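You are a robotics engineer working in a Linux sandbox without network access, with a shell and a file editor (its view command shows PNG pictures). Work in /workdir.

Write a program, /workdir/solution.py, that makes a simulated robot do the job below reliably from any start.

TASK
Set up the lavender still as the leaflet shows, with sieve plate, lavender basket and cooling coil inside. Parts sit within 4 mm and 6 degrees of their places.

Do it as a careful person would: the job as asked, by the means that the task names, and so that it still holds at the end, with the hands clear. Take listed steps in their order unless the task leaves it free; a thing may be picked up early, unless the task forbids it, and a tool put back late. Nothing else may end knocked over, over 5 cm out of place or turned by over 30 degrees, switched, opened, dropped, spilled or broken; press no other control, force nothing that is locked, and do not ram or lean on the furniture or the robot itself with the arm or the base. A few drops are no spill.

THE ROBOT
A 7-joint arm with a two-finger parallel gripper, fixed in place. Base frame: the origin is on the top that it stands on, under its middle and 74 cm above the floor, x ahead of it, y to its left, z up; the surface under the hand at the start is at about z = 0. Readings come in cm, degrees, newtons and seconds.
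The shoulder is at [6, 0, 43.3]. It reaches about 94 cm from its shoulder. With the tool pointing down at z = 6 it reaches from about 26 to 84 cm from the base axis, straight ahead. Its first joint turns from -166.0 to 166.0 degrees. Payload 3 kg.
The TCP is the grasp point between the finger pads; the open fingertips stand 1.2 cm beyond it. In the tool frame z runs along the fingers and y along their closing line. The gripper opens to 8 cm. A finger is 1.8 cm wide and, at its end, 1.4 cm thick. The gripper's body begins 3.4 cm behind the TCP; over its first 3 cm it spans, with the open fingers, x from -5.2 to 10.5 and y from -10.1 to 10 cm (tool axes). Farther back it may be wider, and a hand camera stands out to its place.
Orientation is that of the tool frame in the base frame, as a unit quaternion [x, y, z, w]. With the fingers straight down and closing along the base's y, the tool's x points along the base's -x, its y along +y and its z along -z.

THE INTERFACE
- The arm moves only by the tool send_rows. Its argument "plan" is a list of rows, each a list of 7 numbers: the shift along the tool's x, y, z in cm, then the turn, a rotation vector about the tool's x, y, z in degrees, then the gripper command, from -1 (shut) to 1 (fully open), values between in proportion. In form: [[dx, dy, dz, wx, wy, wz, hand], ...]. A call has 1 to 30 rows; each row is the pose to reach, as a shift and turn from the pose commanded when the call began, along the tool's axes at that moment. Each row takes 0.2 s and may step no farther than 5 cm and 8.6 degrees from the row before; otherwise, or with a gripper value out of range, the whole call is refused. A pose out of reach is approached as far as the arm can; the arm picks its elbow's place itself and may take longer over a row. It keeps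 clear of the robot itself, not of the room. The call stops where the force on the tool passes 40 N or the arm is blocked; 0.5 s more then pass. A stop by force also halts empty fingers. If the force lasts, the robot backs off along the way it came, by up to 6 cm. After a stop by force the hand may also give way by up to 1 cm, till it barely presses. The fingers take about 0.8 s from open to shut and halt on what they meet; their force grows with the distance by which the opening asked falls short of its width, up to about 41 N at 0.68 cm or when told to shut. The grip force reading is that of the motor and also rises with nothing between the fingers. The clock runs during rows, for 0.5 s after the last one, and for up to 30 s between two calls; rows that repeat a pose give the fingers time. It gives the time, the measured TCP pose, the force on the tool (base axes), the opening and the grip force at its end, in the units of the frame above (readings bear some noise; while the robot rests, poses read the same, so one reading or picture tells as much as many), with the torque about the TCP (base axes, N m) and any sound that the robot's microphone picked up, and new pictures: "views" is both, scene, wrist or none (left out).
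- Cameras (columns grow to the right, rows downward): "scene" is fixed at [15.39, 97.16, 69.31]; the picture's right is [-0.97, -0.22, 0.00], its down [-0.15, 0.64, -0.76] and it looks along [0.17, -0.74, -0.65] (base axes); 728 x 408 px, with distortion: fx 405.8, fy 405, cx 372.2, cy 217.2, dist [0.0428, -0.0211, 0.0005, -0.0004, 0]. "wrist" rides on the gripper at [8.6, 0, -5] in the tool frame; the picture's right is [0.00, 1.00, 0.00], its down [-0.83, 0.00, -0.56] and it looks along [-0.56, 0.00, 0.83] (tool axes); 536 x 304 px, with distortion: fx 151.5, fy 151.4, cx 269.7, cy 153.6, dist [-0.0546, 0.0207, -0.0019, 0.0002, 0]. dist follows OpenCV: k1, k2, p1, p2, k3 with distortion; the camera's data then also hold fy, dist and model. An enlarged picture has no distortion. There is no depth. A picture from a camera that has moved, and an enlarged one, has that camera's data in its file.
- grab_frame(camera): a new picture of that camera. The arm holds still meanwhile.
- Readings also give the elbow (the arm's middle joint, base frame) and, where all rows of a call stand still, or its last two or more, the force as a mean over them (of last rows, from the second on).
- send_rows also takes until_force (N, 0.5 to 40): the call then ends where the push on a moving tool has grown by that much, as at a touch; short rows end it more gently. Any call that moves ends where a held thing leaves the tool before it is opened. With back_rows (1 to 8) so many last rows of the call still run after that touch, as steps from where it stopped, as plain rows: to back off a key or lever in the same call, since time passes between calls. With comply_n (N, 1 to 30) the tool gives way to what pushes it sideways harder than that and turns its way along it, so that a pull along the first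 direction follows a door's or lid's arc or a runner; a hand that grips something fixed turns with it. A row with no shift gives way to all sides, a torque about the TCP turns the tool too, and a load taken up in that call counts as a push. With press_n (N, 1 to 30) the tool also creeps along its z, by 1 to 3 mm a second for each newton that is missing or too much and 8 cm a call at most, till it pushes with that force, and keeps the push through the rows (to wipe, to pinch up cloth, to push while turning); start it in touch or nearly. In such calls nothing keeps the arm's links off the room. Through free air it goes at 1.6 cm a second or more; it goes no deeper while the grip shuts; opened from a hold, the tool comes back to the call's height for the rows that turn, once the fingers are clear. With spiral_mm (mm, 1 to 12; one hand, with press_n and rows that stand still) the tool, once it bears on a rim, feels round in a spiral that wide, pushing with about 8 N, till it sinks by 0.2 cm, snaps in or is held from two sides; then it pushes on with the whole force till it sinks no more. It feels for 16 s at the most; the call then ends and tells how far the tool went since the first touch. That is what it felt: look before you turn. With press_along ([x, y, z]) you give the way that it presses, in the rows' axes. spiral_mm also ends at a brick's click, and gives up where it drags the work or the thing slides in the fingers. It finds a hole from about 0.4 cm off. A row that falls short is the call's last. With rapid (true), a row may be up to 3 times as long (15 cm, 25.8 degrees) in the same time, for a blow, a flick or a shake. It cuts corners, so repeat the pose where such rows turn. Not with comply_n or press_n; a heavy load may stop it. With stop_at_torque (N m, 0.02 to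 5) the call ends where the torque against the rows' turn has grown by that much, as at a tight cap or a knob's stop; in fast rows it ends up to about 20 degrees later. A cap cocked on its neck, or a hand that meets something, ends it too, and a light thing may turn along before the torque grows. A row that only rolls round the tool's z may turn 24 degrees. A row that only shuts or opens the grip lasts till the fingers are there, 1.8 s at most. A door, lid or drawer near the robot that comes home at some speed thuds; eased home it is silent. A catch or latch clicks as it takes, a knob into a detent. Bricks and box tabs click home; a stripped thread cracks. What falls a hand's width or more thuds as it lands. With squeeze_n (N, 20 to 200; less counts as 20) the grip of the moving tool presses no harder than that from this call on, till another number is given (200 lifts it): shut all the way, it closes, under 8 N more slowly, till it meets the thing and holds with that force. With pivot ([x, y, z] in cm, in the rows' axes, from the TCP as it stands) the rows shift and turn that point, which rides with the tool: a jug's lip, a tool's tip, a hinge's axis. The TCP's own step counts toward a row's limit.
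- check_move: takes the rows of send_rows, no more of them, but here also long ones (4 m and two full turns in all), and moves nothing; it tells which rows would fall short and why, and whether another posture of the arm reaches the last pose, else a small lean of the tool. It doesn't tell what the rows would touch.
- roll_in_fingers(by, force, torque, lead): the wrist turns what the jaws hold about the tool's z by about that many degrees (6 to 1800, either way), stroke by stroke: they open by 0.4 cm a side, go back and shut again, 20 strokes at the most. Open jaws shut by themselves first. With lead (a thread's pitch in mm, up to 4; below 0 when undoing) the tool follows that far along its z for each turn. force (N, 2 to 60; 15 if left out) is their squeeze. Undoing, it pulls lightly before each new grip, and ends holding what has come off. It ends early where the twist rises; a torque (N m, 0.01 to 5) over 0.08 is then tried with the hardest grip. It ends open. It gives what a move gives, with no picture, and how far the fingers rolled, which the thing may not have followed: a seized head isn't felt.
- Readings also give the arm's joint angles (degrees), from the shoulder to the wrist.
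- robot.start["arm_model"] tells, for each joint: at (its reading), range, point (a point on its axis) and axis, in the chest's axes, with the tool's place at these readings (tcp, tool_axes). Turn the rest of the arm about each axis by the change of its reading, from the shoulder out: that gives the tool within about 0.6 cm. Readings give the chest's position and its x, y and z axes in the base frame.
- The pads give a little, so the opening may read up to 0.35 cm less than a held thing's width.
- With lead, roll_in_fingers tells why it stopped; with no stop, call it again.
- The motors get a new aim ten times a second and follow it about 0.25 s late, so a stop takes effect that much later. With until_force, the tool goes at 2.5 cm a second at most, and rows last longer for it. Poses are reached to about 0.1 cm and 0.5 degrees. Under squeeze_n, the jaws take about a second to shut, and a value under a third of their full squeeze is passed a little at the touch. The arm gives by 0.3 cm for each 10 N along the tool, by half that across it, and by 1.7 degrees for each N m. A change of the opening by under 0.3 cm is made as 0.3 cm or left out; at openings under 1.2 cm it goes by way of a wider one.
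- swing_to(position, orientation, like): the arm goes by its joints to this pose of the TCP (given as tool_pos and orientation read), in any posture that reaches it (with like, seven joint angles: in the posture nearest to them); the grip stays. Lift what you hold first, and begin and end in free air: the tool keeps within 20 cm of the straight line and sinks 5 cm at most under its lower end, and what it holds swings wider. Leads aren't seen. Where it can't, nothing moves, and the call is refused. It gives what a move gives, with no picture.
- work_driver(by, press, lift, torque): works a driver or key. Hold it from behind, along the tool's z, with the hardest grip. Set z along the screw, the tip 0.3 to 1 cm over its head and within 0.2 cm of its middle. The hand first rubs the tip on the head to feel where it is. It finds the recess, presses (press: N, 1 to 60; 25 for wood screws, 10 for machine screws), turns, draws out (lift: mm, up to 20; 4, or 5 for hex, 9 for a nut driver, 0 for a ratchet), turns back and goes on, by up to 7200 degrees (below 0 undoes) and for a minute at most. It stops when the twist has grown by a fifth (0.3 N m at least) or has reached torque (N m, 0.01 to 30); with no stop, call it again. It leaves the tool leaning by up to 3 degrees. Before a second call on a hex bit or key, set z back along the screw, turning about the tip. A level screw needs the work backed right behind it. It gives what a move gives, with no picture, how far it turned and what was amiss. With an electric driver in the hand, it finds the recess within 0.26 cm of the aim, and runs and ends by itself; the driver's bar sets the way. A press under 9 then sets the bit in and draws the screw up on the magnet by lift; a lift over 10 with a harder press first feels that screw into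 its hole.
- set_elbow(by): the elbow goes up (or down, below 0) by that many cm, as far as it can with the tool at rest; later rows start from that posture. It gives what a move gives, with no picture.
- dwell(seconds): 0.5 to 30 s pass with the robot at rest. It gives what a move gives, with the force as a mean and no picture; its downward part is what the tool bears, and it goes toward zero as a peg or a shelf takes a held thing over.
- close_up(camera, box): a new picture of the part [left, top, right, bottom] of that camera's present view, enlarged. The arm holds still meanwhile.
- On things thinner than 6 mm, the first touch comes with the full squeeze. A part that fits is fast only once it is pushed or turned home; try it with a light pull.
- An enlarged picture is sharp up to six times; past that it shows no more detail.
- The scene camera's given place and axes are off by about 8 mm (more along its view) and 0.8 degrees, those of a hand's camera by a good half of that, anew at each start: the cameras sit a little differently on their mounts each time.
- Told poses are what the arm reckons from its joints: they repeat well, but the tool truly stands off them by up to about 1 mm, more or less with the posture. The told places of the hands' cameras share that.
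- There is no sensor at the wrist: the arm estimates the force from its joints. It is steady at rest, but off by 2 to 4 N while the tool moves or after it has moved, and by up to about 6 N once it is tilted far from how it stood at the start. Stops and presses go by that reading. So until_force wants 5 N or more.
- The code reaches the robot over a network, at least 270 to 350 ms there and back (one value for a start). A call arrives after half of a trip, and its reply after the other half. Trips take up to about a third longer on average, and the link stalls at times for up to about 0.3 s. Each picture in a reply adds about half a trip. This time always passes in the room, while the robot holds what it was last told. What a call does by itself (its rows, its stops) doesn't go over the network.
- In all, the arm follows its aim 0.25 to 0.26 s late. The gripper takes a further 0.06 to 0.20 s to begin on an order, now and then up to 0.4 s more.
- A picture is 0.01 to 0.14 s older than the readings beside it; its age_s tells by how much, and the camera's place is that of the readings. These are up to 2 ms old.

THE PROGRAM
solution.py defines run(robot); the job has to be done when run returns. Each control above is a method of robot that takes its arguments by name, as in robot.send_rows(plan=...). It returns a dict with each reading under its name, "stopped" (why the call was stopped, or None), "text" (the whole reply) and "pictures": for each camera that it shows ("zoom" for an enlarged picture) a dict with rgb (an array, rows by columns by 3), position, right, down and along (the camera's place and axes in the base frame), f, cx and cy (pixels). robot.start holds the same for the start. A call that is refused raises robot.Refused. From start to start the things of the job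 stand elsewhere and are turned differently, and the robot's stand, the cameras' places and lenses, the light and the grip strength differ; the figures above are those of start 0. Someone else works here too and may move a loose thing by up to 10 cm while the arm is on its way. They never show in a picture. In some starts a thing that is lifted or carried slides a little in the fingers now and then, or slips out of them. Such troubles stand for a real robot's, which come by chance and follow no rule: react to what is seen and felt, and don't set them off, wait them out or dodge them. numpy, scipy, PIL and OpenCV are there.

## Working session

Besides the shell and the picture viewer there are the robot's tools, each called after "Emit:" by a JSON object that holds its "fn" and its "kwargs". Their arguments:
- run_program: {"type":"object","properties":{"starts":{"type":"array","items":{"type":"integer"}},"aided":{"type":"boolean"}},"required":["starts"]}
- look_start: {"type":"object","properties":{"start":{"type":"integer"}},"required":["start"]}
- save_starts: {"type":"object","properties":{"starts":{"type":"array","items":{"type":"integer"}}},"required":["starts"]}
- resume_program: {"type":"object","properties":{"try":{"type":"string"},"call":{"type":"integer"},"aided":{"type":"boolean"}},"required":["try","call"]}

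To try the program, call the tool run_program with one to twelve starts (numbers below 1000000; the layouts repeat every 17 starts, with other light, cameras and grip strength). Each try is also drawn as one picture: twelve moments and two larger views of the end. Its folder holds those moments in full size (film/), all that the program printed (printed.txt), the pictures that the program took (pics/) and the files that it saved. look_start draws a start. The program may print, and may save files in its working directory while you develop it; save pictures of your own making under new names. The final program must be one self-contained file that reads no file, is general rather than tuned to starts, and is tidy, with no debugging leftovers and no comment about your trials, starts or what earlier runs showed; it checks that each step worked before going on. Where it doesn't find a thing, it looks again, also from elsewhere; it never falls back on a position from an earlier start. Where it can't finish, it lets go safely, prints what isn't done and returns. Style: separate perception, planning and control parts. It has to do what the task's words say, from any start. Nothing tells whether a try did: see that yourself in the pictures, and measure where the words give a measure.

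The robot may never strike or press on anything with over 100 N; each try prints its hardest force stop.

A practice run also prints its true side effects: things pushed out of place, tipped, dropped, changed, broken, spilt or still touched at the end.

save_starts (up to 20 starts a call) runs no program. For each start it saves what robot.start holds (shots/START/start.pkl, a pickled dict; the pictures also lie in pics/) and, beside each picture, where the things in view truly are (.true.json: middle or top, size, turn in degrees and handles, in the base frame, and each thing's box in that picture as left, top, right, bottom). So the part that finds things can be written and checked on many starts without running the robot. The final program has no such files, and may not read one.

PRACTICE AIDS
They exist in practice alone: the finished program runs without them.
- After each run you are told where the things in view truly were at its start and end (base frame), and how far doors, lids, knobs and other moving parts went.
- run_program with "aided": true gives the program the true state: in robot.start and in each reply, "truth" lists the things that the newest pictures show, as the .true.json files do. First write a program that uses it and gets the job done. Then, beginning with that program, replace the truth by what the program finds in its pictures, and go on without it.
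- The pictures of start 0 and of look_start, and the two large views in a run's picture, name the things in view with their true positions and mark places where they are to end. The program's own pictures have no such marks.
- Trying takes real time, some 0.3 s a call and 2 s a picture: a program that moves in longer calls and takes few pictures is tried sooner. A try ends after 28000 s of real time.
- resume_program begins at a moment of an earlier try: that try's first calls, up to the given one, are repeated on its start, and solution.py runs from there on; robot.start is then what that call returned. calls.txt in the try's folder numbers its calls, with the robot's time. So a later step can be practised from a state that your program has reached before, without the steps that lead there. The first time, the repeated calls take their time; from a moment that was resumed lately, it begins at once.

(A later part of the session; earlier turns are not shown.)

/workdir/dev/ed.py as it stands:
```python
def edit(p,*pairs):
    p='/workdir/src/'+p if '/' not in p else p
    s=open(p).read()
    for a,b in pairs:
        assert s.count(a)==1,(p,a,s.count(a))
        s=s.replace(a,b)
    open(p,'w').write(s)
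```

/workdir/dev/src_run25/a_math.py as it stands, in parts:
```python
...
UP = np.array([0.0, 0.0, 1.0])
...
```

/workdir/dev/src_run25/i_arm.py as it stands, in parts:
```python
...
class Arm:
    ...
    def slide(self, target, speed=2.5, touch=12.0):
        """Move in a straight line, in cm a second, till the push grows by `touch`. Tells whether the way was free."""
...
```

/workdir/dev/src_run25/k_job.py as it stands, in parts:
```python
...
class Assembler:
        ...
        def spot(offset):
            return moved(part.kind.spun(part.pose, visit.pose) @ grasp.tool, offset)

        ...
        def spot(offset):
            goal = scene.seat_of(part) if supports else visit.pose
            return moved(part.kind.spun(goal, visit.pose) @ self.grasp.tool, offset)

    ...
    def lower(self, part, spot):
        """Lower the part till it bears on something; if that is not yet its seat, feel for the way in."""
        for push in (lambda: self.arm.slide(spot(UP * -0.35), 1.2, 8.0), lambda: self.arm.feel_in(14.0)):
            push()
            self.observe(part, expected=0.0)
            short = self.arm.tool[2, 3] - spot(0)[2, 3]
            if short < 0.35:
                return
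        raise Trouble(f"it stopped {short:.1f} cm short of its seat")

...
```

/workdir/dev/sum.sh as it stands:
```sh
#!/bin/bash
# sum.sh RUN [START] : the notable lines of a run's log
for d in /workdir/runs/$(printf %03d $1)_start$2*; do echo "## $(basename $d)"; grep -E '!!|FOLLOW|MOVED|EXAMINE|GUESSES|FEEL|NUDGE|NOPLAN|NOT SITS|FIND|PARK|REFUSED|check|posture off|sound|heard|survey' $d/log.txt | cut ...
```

```bash
cd /workdir; cp -r src dev/src_run25; dev/sum.sh 25; grep -B2 -A3 "passed its" runs/025_start11/log.txt | cut -c1-200; grep -A14 "has left" runs/025_start16/log.txt | cut -c1-200
```

```text
## 025_start11
  43  106s survey mount [-0.57  0.19  0.59] [-0.22 -0.02  0.06] missing []
 265  385s REFUSED swing_to it found no way there; nothing [-46.  18.   7. 160. -28. -14.  58.] [-42.   7.  13. 160. -97. -19.  73.]
 301  433s   posture off [  5.05  -0.77  -7.83   2.39  10.09  -0.09 -13.  ]
 485  734s !! The still is set up.
 485  734s !
## 025_start13
   8    6s   posture off [-6.    0.1   6.    0.06  0.3   0.04 -0.2 ]
  39  103s survey mount [-0.01  0.14  0.26] [ 0.07 -0.1  -0.04] missing []
 256  423s  PARK blue flask c0.7 [32.23 20.14  0.  ] tilt 22 [  35.   28.    2.  149.  -14.   26. -179.]
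 324  529s   posture off [ 5.03  0.6  -6.36  1.51  7.63 -0.51 -8.8 ]
 436  736s   NOT SITS [0, 0, 0] err[-0.09  0.29  0.14] tilt 0.1/1 rel [-0.06  0.07  0.13]
 436  736s !! cooling coil: it is not clearly seen in its seat
 436  736s  FIND cooling coil
 445  746s   EXAMINE cooling coil True 3 views best 80 [ 20.1  -18.85  17.51] err[-0.1   0.05  0.01] tilt 0.0/1 0s
 519  847s !! The still is set up.
 519  847s !
## 025_start15
  42  106s survey mount [-0.12 -0.25  0.06] [ 0.38 -0.1  -0.33] missing []
 214  361s   FEEL [28.03 18.56 23.91]
 330  524s   posture off [-7.02  0.    6.75 -0.02 -0.67 -0.07  0.4 ]
 403  658s   NOT SITS [0, 0, 4] err[ 0.15 -0.08 -0.  ] tilt 0.2/1 rel [ 0.07 -0.    0.  ]
 403  658s !! cooling coil: it is not clearly seen in its seat
 403  658s  FIND cooling coil
 412  667s   EXAMINE cooling coil True 3 views best 81 [27.94  2.38 17.49] err[ 0.04 -0.02 -0.01] tilt 0.0/1 0s
 475  756s !! The still is set up.
 475  756s !
## 025_start16
  41   94s survey mount [0.03 0.24 0.41] [0.03 0.36 0.21] missing []
 146  240s !! sieve plate: it has left the fingers
 146  240s  FIND sieve plate
 156  250s   EXAMINE sieve plate True 3 views best 77 [27.45 20.12  1.37] err[-0.05 -0.08  0.17] tilt 0.4/0 1s
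 513  716s !! The still is set up.
 513  716s !
  68  136s     support stand 40 err[ 0.04 -0.06  0.  ] tilt 0.1/0 yaw0.3
  68  136s   held [41, 49, 48, 47, 40] shift [-0.29 -0.16  0.2 ] [-0.  0.  0.] err[ 0.13 -0.14  0.1 ] tilt 0.1/0 toseat [0.08 0.02 1.44] 0.1 w4.89 F [-0.6 -0.5  0.1]
  69  138s   stop send_rows stopped in row 7: the force on the tool passed its limit at  [-0.8, -1.4, 0.1] [28.39, 15.29, 4.27]
  70  139s   held [42, 41, 40, 42] shift [-0.29 -0.16  0.2 ] [-0.  0.  0.] err[ 0.12 -0.08  0.14] tilt 0.4/0 toseat [0.07 0.07 0.28] 0.5 w4.89 F [-0.8 -1.4  0.1]
  74  143s   sits [42, 63, 64] err[-0.02 -0.12 -0.04] tilt 0.0/0 rel [-0.07  0.03  0.  ]
  74  143s ===== large ring
--
 125  206s     support large ring 22 err[-0.99 -0.63  0.02] tilt 0.0/0 yaw0.1
 125  206s   held [61, 62, 61, 61, 22] shift [ 0.19  0.09 -0.17] [-0.  0. -0.] err[ 0.01 -0.03 -0.02] tilt 0.5/1 toseat [ 0.06 -0.08  1.67] 0.5 w5.76 F [-1.4  0.8 -2.3]
 126  209s   stop send_rows stopped in row 9: the force on the tool passed its limit at  [-1.1, 0.0, -3.5] [28.66, 15.14, 15.42]
 127  210s   held [53, 58, 59, 60] shift [ 0.19  0.09 -0.17] [-0.  0. -0.] err[-0.01 -0.08  0.05] tilt 0.2/0 toseat [ 0.02 -0.03  0.04] 0.2 w5.76 F [-1.1  0.  -3.5]
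 131  214s   sits [60, 65, 65] err[ 0.   -0.06  0.02] tilt 0.0/0 rel [ 0.03 -0.01  0.  ]
 131  214s ===== sieve plate
 146  240s !! sieve plate: it has left the fingers
 146  240s  FIND sieve plate
 156  250s   EXAMINE sieve plate True 3 views best 77 [27.45 20.12  1.37] err[-0.05 -0.08  0.17] tilt 0.4/0 1s
 156  256s  plan sieve plate c8.7(0.8 5.7) grasp [0.   0.   2.27] w 1.2 tilts 40 40 open 3.2 1.65 depth 0.0 1.6 7s
 161  262s     refit sieve plate s0.75 err[-0.07 -0.14  0.17] tilt 0.4/0
 164  264s     refit sieve plate s0.66 err[-0.09 -0.12  0.17] tilt 0.4/0
 170  268s   held [24, 54, 55, 56] shift [0.09 0.07 0.01] [-0.  0. -0.] err[-0.07 -0.11  0.1 ] tilt 0.3/0 toseat [  3.33  40.76 -11.7 ] 0.3 w1.09 F [-0.7 -0.3 -3.1]
 170  268s  insert sieve plate c5.2 [ 24.2  -20.67  14.3 ] tilt 40 [-55.   5.   1. 152.  10.  63.   6.]
 175  274s     support boiler 32 err[-0.13 -0.04  0.  ] tilt 0.0/0
 175  274s   held [22, 54, 55, 55, 32] shift [0.18 0.11 0.04] [0. 0. 0.] err[-0.16 -0.04  0.13] tilt 0.1/1 toseat [-0.03 -0.1   4.02] 0.1 w1.09 F [1.6 1.  0.1]
 179  277s     support boiler 47 err[-0.12 -0.02  0.  ] tilt 0.0/0
 179  277s   held [50, 53, 50, 51, 47] shift [0.18 0.11 0.04] [0. 0. 0.] err[-0.1  -0.08  0.1 ] tilt 0.2/0 toseat [-0.08  0.04  2.3 ] 0.2 w1.09 F [ 0.8  0.5 -0.8]
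 180  279s   stop send_rows stopped in row 12: touch;  [1.8, -0.2, 0.6] [24.2, -20.55, 16.7]
 181  280s   held [46, 44, 48, 47] shift [0.18 0.11 0.04] [0. 0. 0.] err[-0.16 -0.05  0.04] tilt 0.4/0 toseat [-0.05 -0.03  0.04] 0.4 w1.09 F [ 1.8 -0.2  0.6]
 185  284s   sits [47, 61, 60] err[-0.16 -0.01  0.  ] tilt 0.0/0 rel [-0.05  0.01  0.  ]
```

View /workdir/runs/025_start11/film.png

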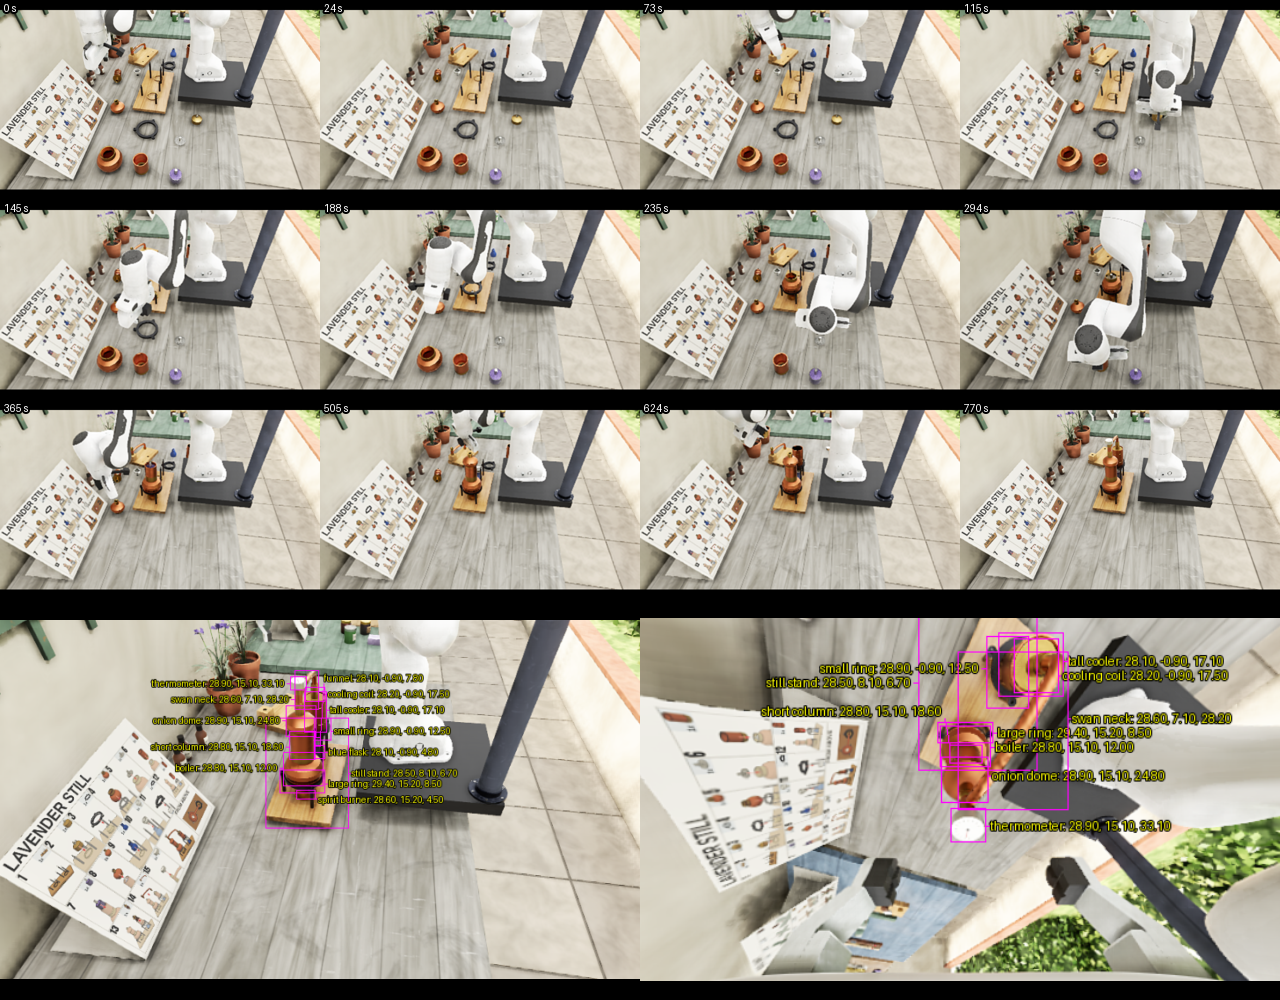

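```bash
cd /workdir/dev && python3 - <<'E'
from ed import edit
edit('k_job.py',("self.arm.slide(spot(UP * -0.35), 1.2, 8.0)","self.arm.slide(spot(UP * -0.35), 0.8, 8.0)"))
E
cd .. && ./build.sh dev/w.py
```

```text
2487 solution.py
```

Emit:
{"fn": "run_program", "kwargs": {"starts": [17,19,24,25], "aided": true}}

```text
start 17: the program ran to its end; ended at 1004 s after 502 calls; force stops 0; side effects: none; picture: runs/026_start17/film.png
truly, at the start (base frame, cm): still stand middle [27.9, 8.0, 6.7], turned -90.0 degrees; spirit burner middle [-1.6, 23.7, 2.3], turned -3.0 degrees; large ring middle [20.7, 41.6, 0.5], turned -174.0 degrees; boiler middle [42.7, 33.8, 3.9], turned -86.0 degrees; sieve plate middle [5.4, 42.4, 1.2], turned -5.0 degrees; short column middle [44.2, 43.8, 3.8], turned -85.0 degrees; lavender basket middle [35.8, 50.3, 3.6], turned 66.0 degrees; onion dome middle [14.1, 60.2, 3.5], turned 1.0 degrees; blue flask middle [33.5, -42.3, 2.6], turned 170.0 degrees; funnel middle [42.6, 2.4, 1.8], turned -73.0 degrees; small ring middle [22.7, -19.1, 0.5], turned -57.0 degrees; tall cooler middle [19.5, -31.3, 5.0], turned -117.0 degrees; cooling coil middle [51.7, -10.7, 2.3], turned 77.0 degrees; swan neck middle [42.0, -22.0, 5.7], turned -90.0 degrees; thermometer middle [47.5, -24.9, 1.4], turned -130.0 degrees; leaflet middle [59.8, 43.6, 13.3], turned -91.0 degrees
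truly, at the end (base frame, cm): still stand middle [27.9, 8.0, 6.7], turned -90.0 degrees; spirit burner middle [27.8, 15.0, 4.5], turned -152.0 degrees; large ring middle [27.6, 14.4, 8.5], turned 150.0 degrees; boiler middle [28.0, 15.0, 12.0], turned -21.0 degrees; short column middle [28.1, 15.0, 18.6], turned -104.0 degrees; lavender basket middle [9.1, 36.9, 3.6], turned 122.0 degrees; onion dome middle [14.1, 60.2, 3.5], turned 1.0 degrees; blue flask middle [33.5, -42.3, 2.6], turned 170.0 degrees; funnel middle [42.6, 2.4, 1.8], turned -73.0 degrees; small ring middle [22.7, -19.1, 0.5], turned -57.0 degrees; tall cooler middle [19.5, -31.3, 5.0], turned -117.0 degrees; cooling coil middle [51.7, -10.7, 2.3], turned 77.0 degrees; swan neck middle [42.0, -22.0, 5.7], turned -90.0 degrees; thermometer middle [47.5, -24.9, 1.4], turned -130.0 degrees
lavender basket: it stopped 0.5 cm short of its seat
lavender basket: it stopped 0.5 cm short of its seat
lavender basket: it stopped 0.5 cm short of its seat
lavender basket: it stopped 0.5 cm short of its seat
lavender basket: it stopped 0.5 cm short of its seat
lavender basket: it stopped 0.5 cm short of its seat
lavender basket: it stopped 0.5 cm short of its seat
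lavender basket: it stopped 0.4 cm short of its seat
lavender basket: it stopped 0.4 cm short of its seat
lavender basket: it stopped 0.4 cm short of its seat
lavender basket: it stopped 0.6 cm short of its seat
lavender basket: it stopped 0.6 cm short of its seat
lavender basket: it stopped 0.6 cm short of its seat
lavender basket: it stopped 0.6 cm short of its seat
lavender basket: it stopped 0.6 cm short of its seat
lavender basket: it stopped 0.6 cm short of its seat
lavender basket: it stopped 0.6 cm short of its seat
lavender basket: it stopped 0.5 cm short of its seat
lavender basket: a swing was refused: it found no way there; nothing moved
Stopped: the lavender basket could not be seated.
Not in place: lavender basket, onion dome, blue flask, funnel, small ring, tall cooler, cooling coil, swan neck, thermometer.

start 19: the program ran to its end; ended at 968 s after 574 calls; force stops 0; side effects: none; picture: runs/026_start19/film.png
truly, at the start (base frame, cm): still stand middle [26.4, 23.7, 6.7], turned -92.0 degrees; spirit burner middle [2.9, 28.0, 2.3], turned 158.0 degrees; large ring middle [30.8, 52.9, 0.5], turned 106.0 degrees; boiler middle [50.2, 20.5, 3.9], turned -116.0 degrees; sieve plate middle [17.7, 63.4, 1.2], turned -79.0 degrees; short column middle [35.5, 65.7, 3.8], turned -37.0 degrees; lavender basket middle [43.2, 40.6, 3.6], turned 58.0 degrees; onion dome middle [6.1, 63.5, 3.5], turned -104.0 degrees; funnel middle [29.8, -18.2, 1.4], turned 114.0 degrees; small ring middle [19.9, -2.7, 0.5], turned -90.0 degrees; tall cooler middle [33.0, -28.8, 5.0], turned 170.0 degrees; cooling coil middle [44.7, 5.8, 2.3], turned -47.0 degrees; swan neck middle [42.0, -12.0, 5.7], turned -90.0 degrees; lavender plant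 middle [63.7, -15.5, 15.9], turned -90.0 degrees; parts board middle [38.5, -12.0, 2.9], turned -90.0 degrees; lavender plant middle [63.1, -34.9, 15.9], turned -90.0 degrees
truly, at the end (base frame, cm): still stand middle [26.4, 23.7, 6.7], turned -92.0 degrees; large ring middle [26.3, 30.2, 8.5], turned 148.0 degrees; boiler middle [26.6, 30.8, 12.0], turned -88.0 degrees; short column middle [26.6, 30.8, 18.6], turned -50.0 degrees; onion dome middle [26.6, 30.8, 24.8], turned -134.0 degrees; blue flask middle [26.1, 14.7, 4.8], turned 14.0 degrees; small ring middle [26.7, 14.7, 12.5], turned -92.0 degrees; tall cooler middle [26.1, 14.6, 17.1], turned -102.0 degrees; cooling coil middle [26.1, 14.7, 17.5], turned -102.0 degrees; swan neck middle [26.3, 22.7, 28.2], turned -92.0 degrees; thermometer middle [26.6, 30.7, 33.1], turned -89.0 degrees
cooling coil: it is not clearly seen in its seat
The still is set up.

start 24: the program ran to its end; ended at 924 s after 523 calls; force stops 1, the hardest at 40 N; side effects: none; picture: runs/026_start24/film.png
truly, at the start (base frame, cm): still stand middle [28.9, -14.6, 6.7], turned -134.0 degrees; spirit burner middle [64.3, 8.6, 2.3], turned -145.0 degrees; large ring middle [46.8, 4.4, 0.5], turned -138.0 degrees; boiler middle [58.1, -3.1, 3.9], turned -137.0 degrees; sieve plate middle [31.9, 18.9, 1.2], turned 172.0 degrees; short column middle [57.6, 14.3, 3.8], turned 116.0 degrees; lavender basket middle [26.6, 6.7, 3.6], turned 35.0 degrees; onion dome middle [45.5, 30.3, 3.5], turned 149.0 degrees; blue flask middle [3.4, -17.5, 2.6], turned -145.0 degrees; funnel middle [33.7, -39.5, 1.8], turned -178.0 degrees; small ring middle [7.1, -31.0, 0.5], turned -170.0 degrees; tall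 cooler middle [-8.8, -29.2, 5.0], turned -113.0 degrees; cooling coil middle [41.1, -37.0, 2.2], turned 129.0 degrees; swan neck middle [17.3, -50.5, 5.7], turned -121.0 degrees; thermometer middle [-16.1, -41.5, 1.4], turned -38.0 degrees; parts board middle [14.4, -48.7, 2.9], turned -121.0 degrees
truly, at the end (base frame, cm): still stand middle [28.9, -14.6, 6.7], turned -134.0 degrees; large ring middle [33.1, -9.8, 8.5], turned 105.0 degrees; boiler middle [33.7, -9.6, 12.0], turned -117.0 degrees; short column middle [33.8, -9.6, 18.6], turned 99.0 degrees; onion dome middle [33.7, -9.7, 24.8], turned 96.0 degrees; blue flask middle [22.5, -21.1, 4.8], turned 42.0 degrees; small ring middle [22.0, -21.3, 12.5], turned 106.0 degrees; tall cooler middle [22.7, -21.2, 17.1], turned -37.0 degrees; cooling coil middle [22.6, -21.2, 17.5], turned -92.0 degrees; swan neck middle [28.2, -15.4, 28.2], turned -134.0 degrees; thermometer middle [33.7, -9.7, 33.1], turned -133.0 degrees
cooling coil: it is not clearly seen in its seat
The still is set up.

start 25: the program ran to its end; ended at 894 s after 352 calls; force stops 0; side effects: still burner on the floor; picture: runs/026_start25/film.png
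truly, at the start (base frame, cm): still stand middle [27.0, -11.0, 6.7], turned -137.0 degrees; spirit burner middle [17.3, 5.6, 2.3], turned 60.0 degrees; large ring middle [35.0, 31.9, 0.5], turned 53.0 degrees; boiler middle [59.1, -0.7, 3.9], turned -139.0 degrees; sieve plate middle [64.6, 25.1, 1.2], turned -175.0 degrees; short column middle [71.2, 18.5, 3.8], turned -105.0 degrees; lavender basket middle [25.8, 24.5, 3.6], turned -108.0 degrees; onion dome middle [51.6, 14.5, 3.5], turned 27.0 degrees; blue flask middle [-2.8, -20.3, 2.6], turned -140.0 degrees; funnel middle [35.7, -38.2, 1.8], turned 84.0 degrees; small ring middle [42.9, -21.8, 0.5], turned -69.0 degrees; tall cooler middle [-0.4, -40.1, 5.0], turned 13.0 degrees; cooling coil middle [6.1, -27.5, 2.3], turned -44.0 degrees; swan neck middle [17.4, -46.4, 5.7], turned -123.0 degrees; thermometer middle [-13.9, -47.6, 1.4], turned 20.0 degrees; leaflet middle [75.3, -10.0, 13.3], turned -134.0 degrees
truly, at the end (base frame, cm): still stand middle [27.0, -11.0, 6.7], turned -137.0 degrees; large ring middle [35.0, 31.9, 0.5], turned 53.0 degrees; boiler middle [59.1, -0.7, 3.9], turned -139.0 degrees; sieve plate middle [64.6, 25.1, 1.2], turned -175.0 degrees; short column middle [71.2, 18.5, 3.8], turned -105.0 degrees; lavender basket middle [25.8, 24.5, 3.6], turned -108.0 degrees; onion dome middle [51.6, 14.5, 3.5], turned 27.0 degrees; blue flask middle [-2.8, -20.3, 2.6], turned -140.0 degrees; funnel middle [35.7, -38.2, 1.8], turned 84.0 degrees; small ring middle [42.9, -21.8, 0.5], turned -69.0 degrees; tall cooler middle [-0.4, -40.1, 5.0], turned 13.0 degrees; cooling coil middle [6.1, -27.5, 2.3], turned -44.0 degrees; swan neck middle [17.4, -46.4, 5.7], turned -123.0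 degrees; thermometer middle [-13.9, -47.6, 1.4], turned 20.0 degrees; parts board middle [14.5, -44.5, 2.9], turned -123.0 degrees; oil phial middle [42.8, -48.4, 4.0], turned -115.0 degrees
spirit burner: the hand's way is blocked
spirit burner: the hand's way is blocked
spirit burner: the hand's way is blocked
spirit burner: it is not where it was
spirit burner: it is not where it was
spirit burner: it is not where it was
spirit burner: it is not where it was
spirit burner: it is not where it was
spirit burner: it is not where it was
spirit burner: it is not where it was
spirit burner: it is not where it was
spirit burner: things keep moving
spirit burner: it is not where it was
spirit burner: there is no way to get at it
spirit burner: there is no way to get at it
Stopped: the spirit burner could not be seated.
Not in place: spirit burner, large ring, boiler, sieve plate, short column, lavender basket, onion dome, blue flask, funnel, small ring, tall cooler, cooling coil, swan neck, thermometer.
```

```bash
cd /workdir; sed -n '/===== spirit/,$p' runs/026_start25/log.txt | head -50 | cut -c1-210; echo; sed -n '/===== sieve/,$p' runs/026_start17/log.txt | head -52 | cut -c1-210
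```

```text
  44  116s ===== spirit burner
  44  122s  plan spirit burner c6.7(3.6 1.3) grasp [0.   0.   1.82] w 5.0 tilts 40 40 open 7.0 6.2 depth 0.0 0.0 6s
  50  129s     refit spirit burner s0.69 err[-0.14  0.05 -0.05] tilt 0.0/0
  51  130s   check would fall short: row 1 (row 1: the arm would meet the robot's body; short by 3.1 cm and 0.0 degrees; no clear posture reaches the last pose from here; it does with the tool turned by [-10.0,
  51  130s !! spirit burner: the hand's way is blocked
  51  135s  plan spirit burner c4.7(2.6 0.4) grasp [0.   0.   1.82] w 5.0 tilts 40 40 open 7.0 6.2 depth 0.0 0.0 5s
  54  138s     refit spirit burner s0.69 err[-0.11  0.05 -0.05] tilt 0.0/0
  55  138s   check would fall short: row 1 (row 1: the arm would meet the robot's body; short by 2.7 cm and 0.0 degrees; no clear posture reaches the last pose from here; it does with the tool turned by [-6.0, 
  55  138s !! spirit burner: the hand's way is blocked
  55  144s  plan spirit burner c9.1(3.1 3.2) grasp [0.   0.   1.86] w 5.0 tilts 50 50 open 7.0 6.2 depth 0.0 0.0 6s
  58  148s     refit spirit burner s0.72 err[-0.2   0.06 -0.05] tilt 0.0/0
  59  148s   check would fall short: row 1 (row 1: the arm would meet the robot's body; short by 1.2 cm and 0.0 degrees; no clear posture reaches the last pose from here; it does with the tool turned by [-10.0,
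  59  148s !! spirit burner: the hand's way is blocked
  59  154s  plan spirit burner c11.2(5.2 3.1) grasp [0.   0.   1.86] w 5.0 tilts 50 50 open 7.0 6.2 depth 0.0 0.0 6s
  62  158s     refit spirit burner s0.77 err[-0.2   0.05 -0.05] tilt 0.0/0
  65  160s     refit spirit burner s0.76 err[-0.17  0.02 -0.05] tilt 0.0/0
  71  171s   held [35, 70, 70, 70] shift [-0.02 -0.08 -0.01] [ 0. -0.  0.] err[-0.23  0.01 -0.05] tilt 0.3/0 toseat [-11.55  12.99   8.8 ] 0.3 w4.95 F [ 0.1 -1.1  1.4]
  71  171s  PARK spirit burner c3.1 [11.74 36.14  0.  ] tilt 50 [ 82.  46.  -1. 118.   2.  66.  -1.]
  75  176s   held [25, 71, 69, 69] shift [ 0.14 -0.11  0.11] [ 0. -0.  0.] err[-0.19 -0.06 -0.06] tilt 0.2/0  w4.95 F [-0.2 -1.5  2.4]
  80  180s   held [27, 70, 73, 72] shift [ 0.07 -0.17  0.06] [ 0. -0.  0.] err[-0.22 -0.01 -0.02] tilt 0.3/0  w4.95 F [-0.1 -1.5  1.6]
  82  182s   held [68, 72, 72, 72] shift [ 0.07 -0.17  0.06] [ 0. -0.  0.] err[-0.2   0.01 -0.01] tilt 0.4/0 toseat [-20.31  42.29  -2.56] 0.4 w4.95 F [-0.7 -0.3 -0.3]
  83  183s    heard: thud
  85  186s  plan spirit burner c8.0(0.4 6.3) grasp [0.   0.   1.85] w 5.0 tilts 0 0 open 7.0 6.2 depth 0.0 0.7 2s
  90  189s     refit spirit burner s0.01 err[-0.2   0.01 73.59] tilt 0.4/0
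  90  189s   GUESSES spirit burner 14.0 [] 0s
  90  189s   FOLLOW spirit burner False [11.7  36.1   1.89] err[-0.2   0.01 73.59] tilt 0.4/0 0s
  90  189s !! spirit burner: it is not where it was
  90  189s  FIND spirit burner
  98  196s   posture off [-9.17  0.08  8.42 -0.01 -2.29 -0.21  1.5 ]
  99  199s   EXAMINE spirit burner False 3 views best 2 [11.7  36.1   1.89] err[-0.2   0.01 73.59] tilt 0.4/0 3s
 108  209s   GUESSES spirit burner 25.0 [] 0s
 137  241s   GUESSES spirit burner 88.0 [('0.43', [22.0, -39.0, 4.0]), ('0.34', [23.0, -42.0, 3.0]), ('0.32', [25.0, -22.0, 3.0])] 12s
 145  259s   EXAMINE spirit burner True 3 views best 46 [ 21.99 -39.21   2.39] err[ 10.11 -75.3   74.11] tilt 178.9/0 9s
 145  267s  plan spirit burner c14.4(4.3 0.9) grasp [0.   0.   0.45] w 5.0 tilts 71 20 open 7.0 6.2 depth 0.0 0.0 7s
 150  275s   MOVED cooling coil from [  6.08 -27.47   2.22] to [  5.78 -27.33   2.23]
 151  275s     refit spirit burner s0.19 err[ 10.11 -75.3   74.11] tilt 178.9/0
 151  276s   GUESSES spirit burner 14.0 [('0.30', [21.0, -27.0, 4.0]), ('0.28', [20.0, -43.0, 5.0]), ('0.25', [14.0, -52.0, 2.0])] 1s
 151  276s   FOLLOW spirit burner False [ 21.99 -39.21   2.39] err[ 10.11 -75.3   74.11] tilt 178.9/0 1s
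 151  276s !! spirit burner: it is not where it was
 151  276s  FIND spirit burner
 160  299s   EXAMINE spirit burner True 3 views best 43 [ 22.01 -39.17   2.39] err[ 10.13 -75.27  74.11] tilt 178.9/0 16s
 160  311s  plan spirit burner c14.3(4.3 0.8) grasp [0.   0.   0.45] w 5.0 tilts 71 20 open 7.0 6.2 depth 0.0 0.0 11s
 166  320s     refit spirit burner s0.18 err[ 10.13 -75.27  74.11] tilt 178.9/0
 166  322s   GUESSES spirit burner 14.0 [('0.24', [22.0, -27.0, 4.0]), ('0.21', [20.0, -38.0, 5.0]), ('0.07', [12.0, -44.0, 4.0])] 1s
 166  322s   FOLLOW spirit burner False [ 22.01 -39.17   2.39] err[ 10.13 -75.27  74.11] tilt 178.9/0 1s
 166  322s !! spirit burner: it is not where it was
 166  322s  FIND spirit burner
 175  335s   EXAMINE spirit burner True 3 views best 45 [ 22.01 -39.2    2.39] err[ 10.13 -75.3   74.11] tilt 178.9/0 6s
 175  344s  plan spirit burner c17.8(4.6 0.8) grasp [0.   0.   0.22] w 5.0 tilts 71 20 open 7.0 6.2 depth 0.0 0.0 9s
 180  352s     refit spirit burner s0.22 err[ 10.13 -75.3   74.11] tilt 178.9/0

 167  257s ===== sieve plate
 167  263s  plan sieve plate c7.9(0.5 5.2) grasp [0.   0.   2.27] w 1.2 tilts 40 40 open 3.2 1.65 depth 0.0 1.6 6s
 172  268s     refit sieve plate s0.72 err[-0.07  0.09  0.  ] tilt 0.0/0
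 175  271s     refit sieve plate s0.68 err[-0.09  0.1   0.  ] tilt 0.0/0
 180  274s   held [47, 55, 56, 53] shift [-0.03  0.06  0.01] [-0.  0. -0.] err[-0.05  0.13  0.05] tilt 0.1/0 toseat [-22.61  27.29 -11.74] 0.1 w1.08 F [-2.4  0.2  0. ]
 180  274s  insert sieve plate c5.5 [27.96 15.14 14.3 ] tilt 40 [ 43.   3.  -1. 154. -13.  62.  -8.]
 183  278s     support boiler 53 err[ 0.1   0.15 -0.  ] tilt 0.0/0
 183  278s   held [33, 46, 47, 51, 53] shift [0.03 0.04 0.04] [-0.  0. -0.] err[0.05 0.09 0.01] tilt 0.1/0 toseat [ 0.05 -0.05  4.11] 0.1 w1.04 F [-1.9  0.2 -1. ]
 188  281s     support boiler 54 err[ 0.11  0.12 -0.  ] tilt 0.0/0
 188  281s   held [42, 51, 51, 42, 54] shift [-0.19  0.02  0.23] [-0.  0. -0.] err[0.01 0.07 0.25] tilt 0.2/0 toseat [-0.1  -0.05  2.56] 0.3 w1.08 F [-2.4  0.  -1.1]
 190  283s     support boiler 47 err[ 0.09  0.14 -0.  ] tilt 0.0/0
 190  283s   held [49, 49, 47, 48, 47] shift [-0.19  0.02  0.23] [-0.  0. -0.] err[0.11 0.11 0.35] tilt 0.2/0 toseat [ 0.02 -0.02  2.36] 0.3 w1.08 F [-2.4  0.  -0.9]
 191  286s   stop send_rows stopped in row 15: touch;  [-2.1, 0.1, 1.3] [27.89, 15.19, 16.6]
 192  287s   held [38, 45, 46, 47] shift [-0.07  0.05  0.06] [-0.  0. -0.] err[0.03 0.07 0.1 ] tilt 0.5/0 toseat [0.04 0.03 0.12] 0.5 w1.04 F [-2.1  0.1  1.3]
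 196  291s   sits [47, 58, 58] err[ 0.   0.1 -0. ] tilt 0.0/0 rel [0.01 0.06 0.  ]
 196  291s ===== short column
 196  314s  plan short column c1.8(0.4 0.7) grasp [0.   0.   6.74] w 5.7 tilts 22 22 open 7.7 6.9 depth 0.0 1.1 24s
 201  322s     refit short column s0.46 err[-0.01  0.21 -0.05] tilt 0.0/0
 204  324s     refit short column s0.57 err[-0.01  0.19 -0.05] tilt 0.0/0
 210  329s   held [50, 56, 57, 60] shift [ 0.    0.02 -0.05] [0. 0. 0.] err[ 0.08  0.24 -0.04] tilt 0.4/1 toseat [ 16.29  28.92 -11.41] 0.4 w5.65 F [-2.5  0.7 -1.5]
 210  329s  insert short column c1.1 [27.89 15.14 14.82] tilt 22 [ 33. -17.   2. 165.  -1.  54.  -4.]
 214  335s     support boiler 51 err[ 0.14  0.12 -0.  ] tilt 0.0/0
 214  335s   held [51, 57, 55, 57, 51] shift [ 0.    0.02 -0.05] [0. 0. 0.] err[0.09 0.08 0.05] tilt 0.1/0 toseat [-0.05 -0.04  3.58] 0.2 w5.65 F [-1.3 -0.5 -2.8]
 218  338s     support boiler 46 err[ 0.17  0.14 -0.  ] tilt 0.0/0
 218  338s   held [40, 53, 55, 54, 46] shift [-0.   -0.03 -0.11] [0. 0. 0.] err[ 0.09  0.16 -0.08] tilt 0.4/1 toseat [-0.08  0.02  1.75] 0.4 w5.65 F [-0.8 -0.9 -2.2]
 219  342s   stop send_rows stopped in row 14: touch;  [-1.6, -0.9, 0.4] [27.99, 15.14, 21.54]
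 220  343s   held [42, 57, 57, 55] shift [ 0.06 -0.03 -0.06] [0. 0. 0.] err[ 0.1   0.16 -0.12] tilt 0.2/0 toseat [ 0.04  0.01 -0.09] 0.2 w5.65 F [-1.6 -0.9  0.4]
 224  347s   sits [55, 58, 63] err[ 0.05  0.17 -0.03] tilt 0.0/0 rel [-0.02  0.02  0.  ]
 224  347s ===== lavender basket
 224  352s  plan lavender basket c5.7(0.5 4.4) grasp [0.   0.   6.34] w 1.2 tilts 22 22 open 3.2 1.65 depth 0.0 5.2 5s
 229  357s     refit lavender basket s0.62 err[-0.02  0.19 -0.05] tilt 0.0/0
 232  359s     refit lavender basket s0.64 err[ 0.01  0.17 -0.05] tilt 0.0/0
 238  364s   held [37, 52, 44, 41] shift [-0.29  0.01  0.17] [-0. -0. -0.] err[-0.04  0.07  0.34] tilt 0.5/1 toseat [  7.79  35.12 -14.3 ] 0.5 w1.19 F [-0.9 -1.7 -0.5]
 238  364s  insert lavender basket c5.0 [27.95 15.17 17.1 ] tilt 22 [ 31. -26.   3. 162.   3.  66.   1.]
 241  368s     support short column 45 err[ 0.08  0.14 -0.03] tilt 0.0/0
 241  368s   held [31, 43, 43, 43, 45] shift [-0.34 -0.07  0.31] [ 0. -0.  0.] err[-0.04  0.09  0.37] tilt 0.3/1 toseat [-0.23 -0.05  8.13] 0.3 w1.19 F [-1.2 -0.4 -0.7]
 246  373s     support short column 41 err[ 0.09  0.16 -0.03] tilt 0.0/0
 246  373s   held [43, 41, 42, 42, 41] shift [-0.34 -0.07  0.31] [ 0. -0.  0.] err[-0.02  0.13  0.42] tilt 0.3/1 toseat [-0.   -0.02  5.88] 0.3 w1.19 F [-1.7 -1.1 -1.2]
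 249  378s     support short column 42 err[ 0.15  0.16 -0.03] tilt 0.0/0
 249  378s   held [41, 46, 45, 46, 42] shift [-0.34 -0.07  0.31] [ 0. -0.  0.] err[0.01 0.14 0.39] tilt 0.4/0 toseat [-0.02 -0.05  1.15] 0.4 w1.19 F [-2.6 -1.  -1.4]
 250  383s   stop send_rows stopped in row 8: touch; t [-1.8, -1.6, -1.0] [28.22, 15.24, 23.46]
 251  384s   held [29, 18, 21, 19] shift [-0.34 -0.07  0.31] [ 0. -0.  0.] err[0.01 0.1  0.38] tilt 0.1/1 toseat [-0.05  0.04  0.44] 0.1 w1.19 F [-1.8 -1.6 -1. ]
 251  384s   feel from [28.22 15.24 23.46]
 252  426s   FEEL [28.26 15.25 23.47]
 253  428s   held [22, 29, 28, 25] shift [-0.25 -0.    0.38] [-0. -0. -0.] err[0.08 0.21 0.43] tilt 0.2/0 toseat [0.12 0.06 0.48] 0.2 w1.15 F [-3.1 -2.2  6.9]
 253  428s !! lavender basket: it stopped 0.5 cm short of its seat
 256  435s   held [29, 45, 46, 45] shift [-0.35 -0.01  0.29] [-0. -0. -0.] err[0.   0.12 0.43] tilt 0.3/0 toseat [-0.04 -0.12  7.69] 0.3 w1.15 F [-1.  -1.1 -1.8]
 256  435s  PARK lavender basket c0.5 [22.   38.11  0.  ] tilt 22 [ 65.  31.   1. 134.   3.  36.   4.]
 260  440s   held [31, 49, 47, 45] shift [-0.3   0.1   0.24] [-0. -0. -0.] err[0.01 0.07 0.36] tilt 0.3/0  w1.12 F [-0.6  0.3 -0.3]
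 264  445s   held [48, 51, 53, 54] shift [-0.3   0.1   0.24] [-0. -0. -0.] err[0.02 0.03 0.38] tilt 0.3/0  w1.12 F [-1.2  0.8 -0.6]
 265  446s   stop send_rows stopped in row 5: touch; t [-0.9, 0.5, 0.9] [22.09, 38.37, 6.4]
 266  447s   held [42, 49, 50, 49] shift [-0.36  0.05  0.26] [-0. -0. -0.] err[0.02 0.05 0.39] tilt 0.3/0 toseat [ -6.01  22.99 -16.66] 0.3 w1.12 F [-0.9  0.5  0.9]
```

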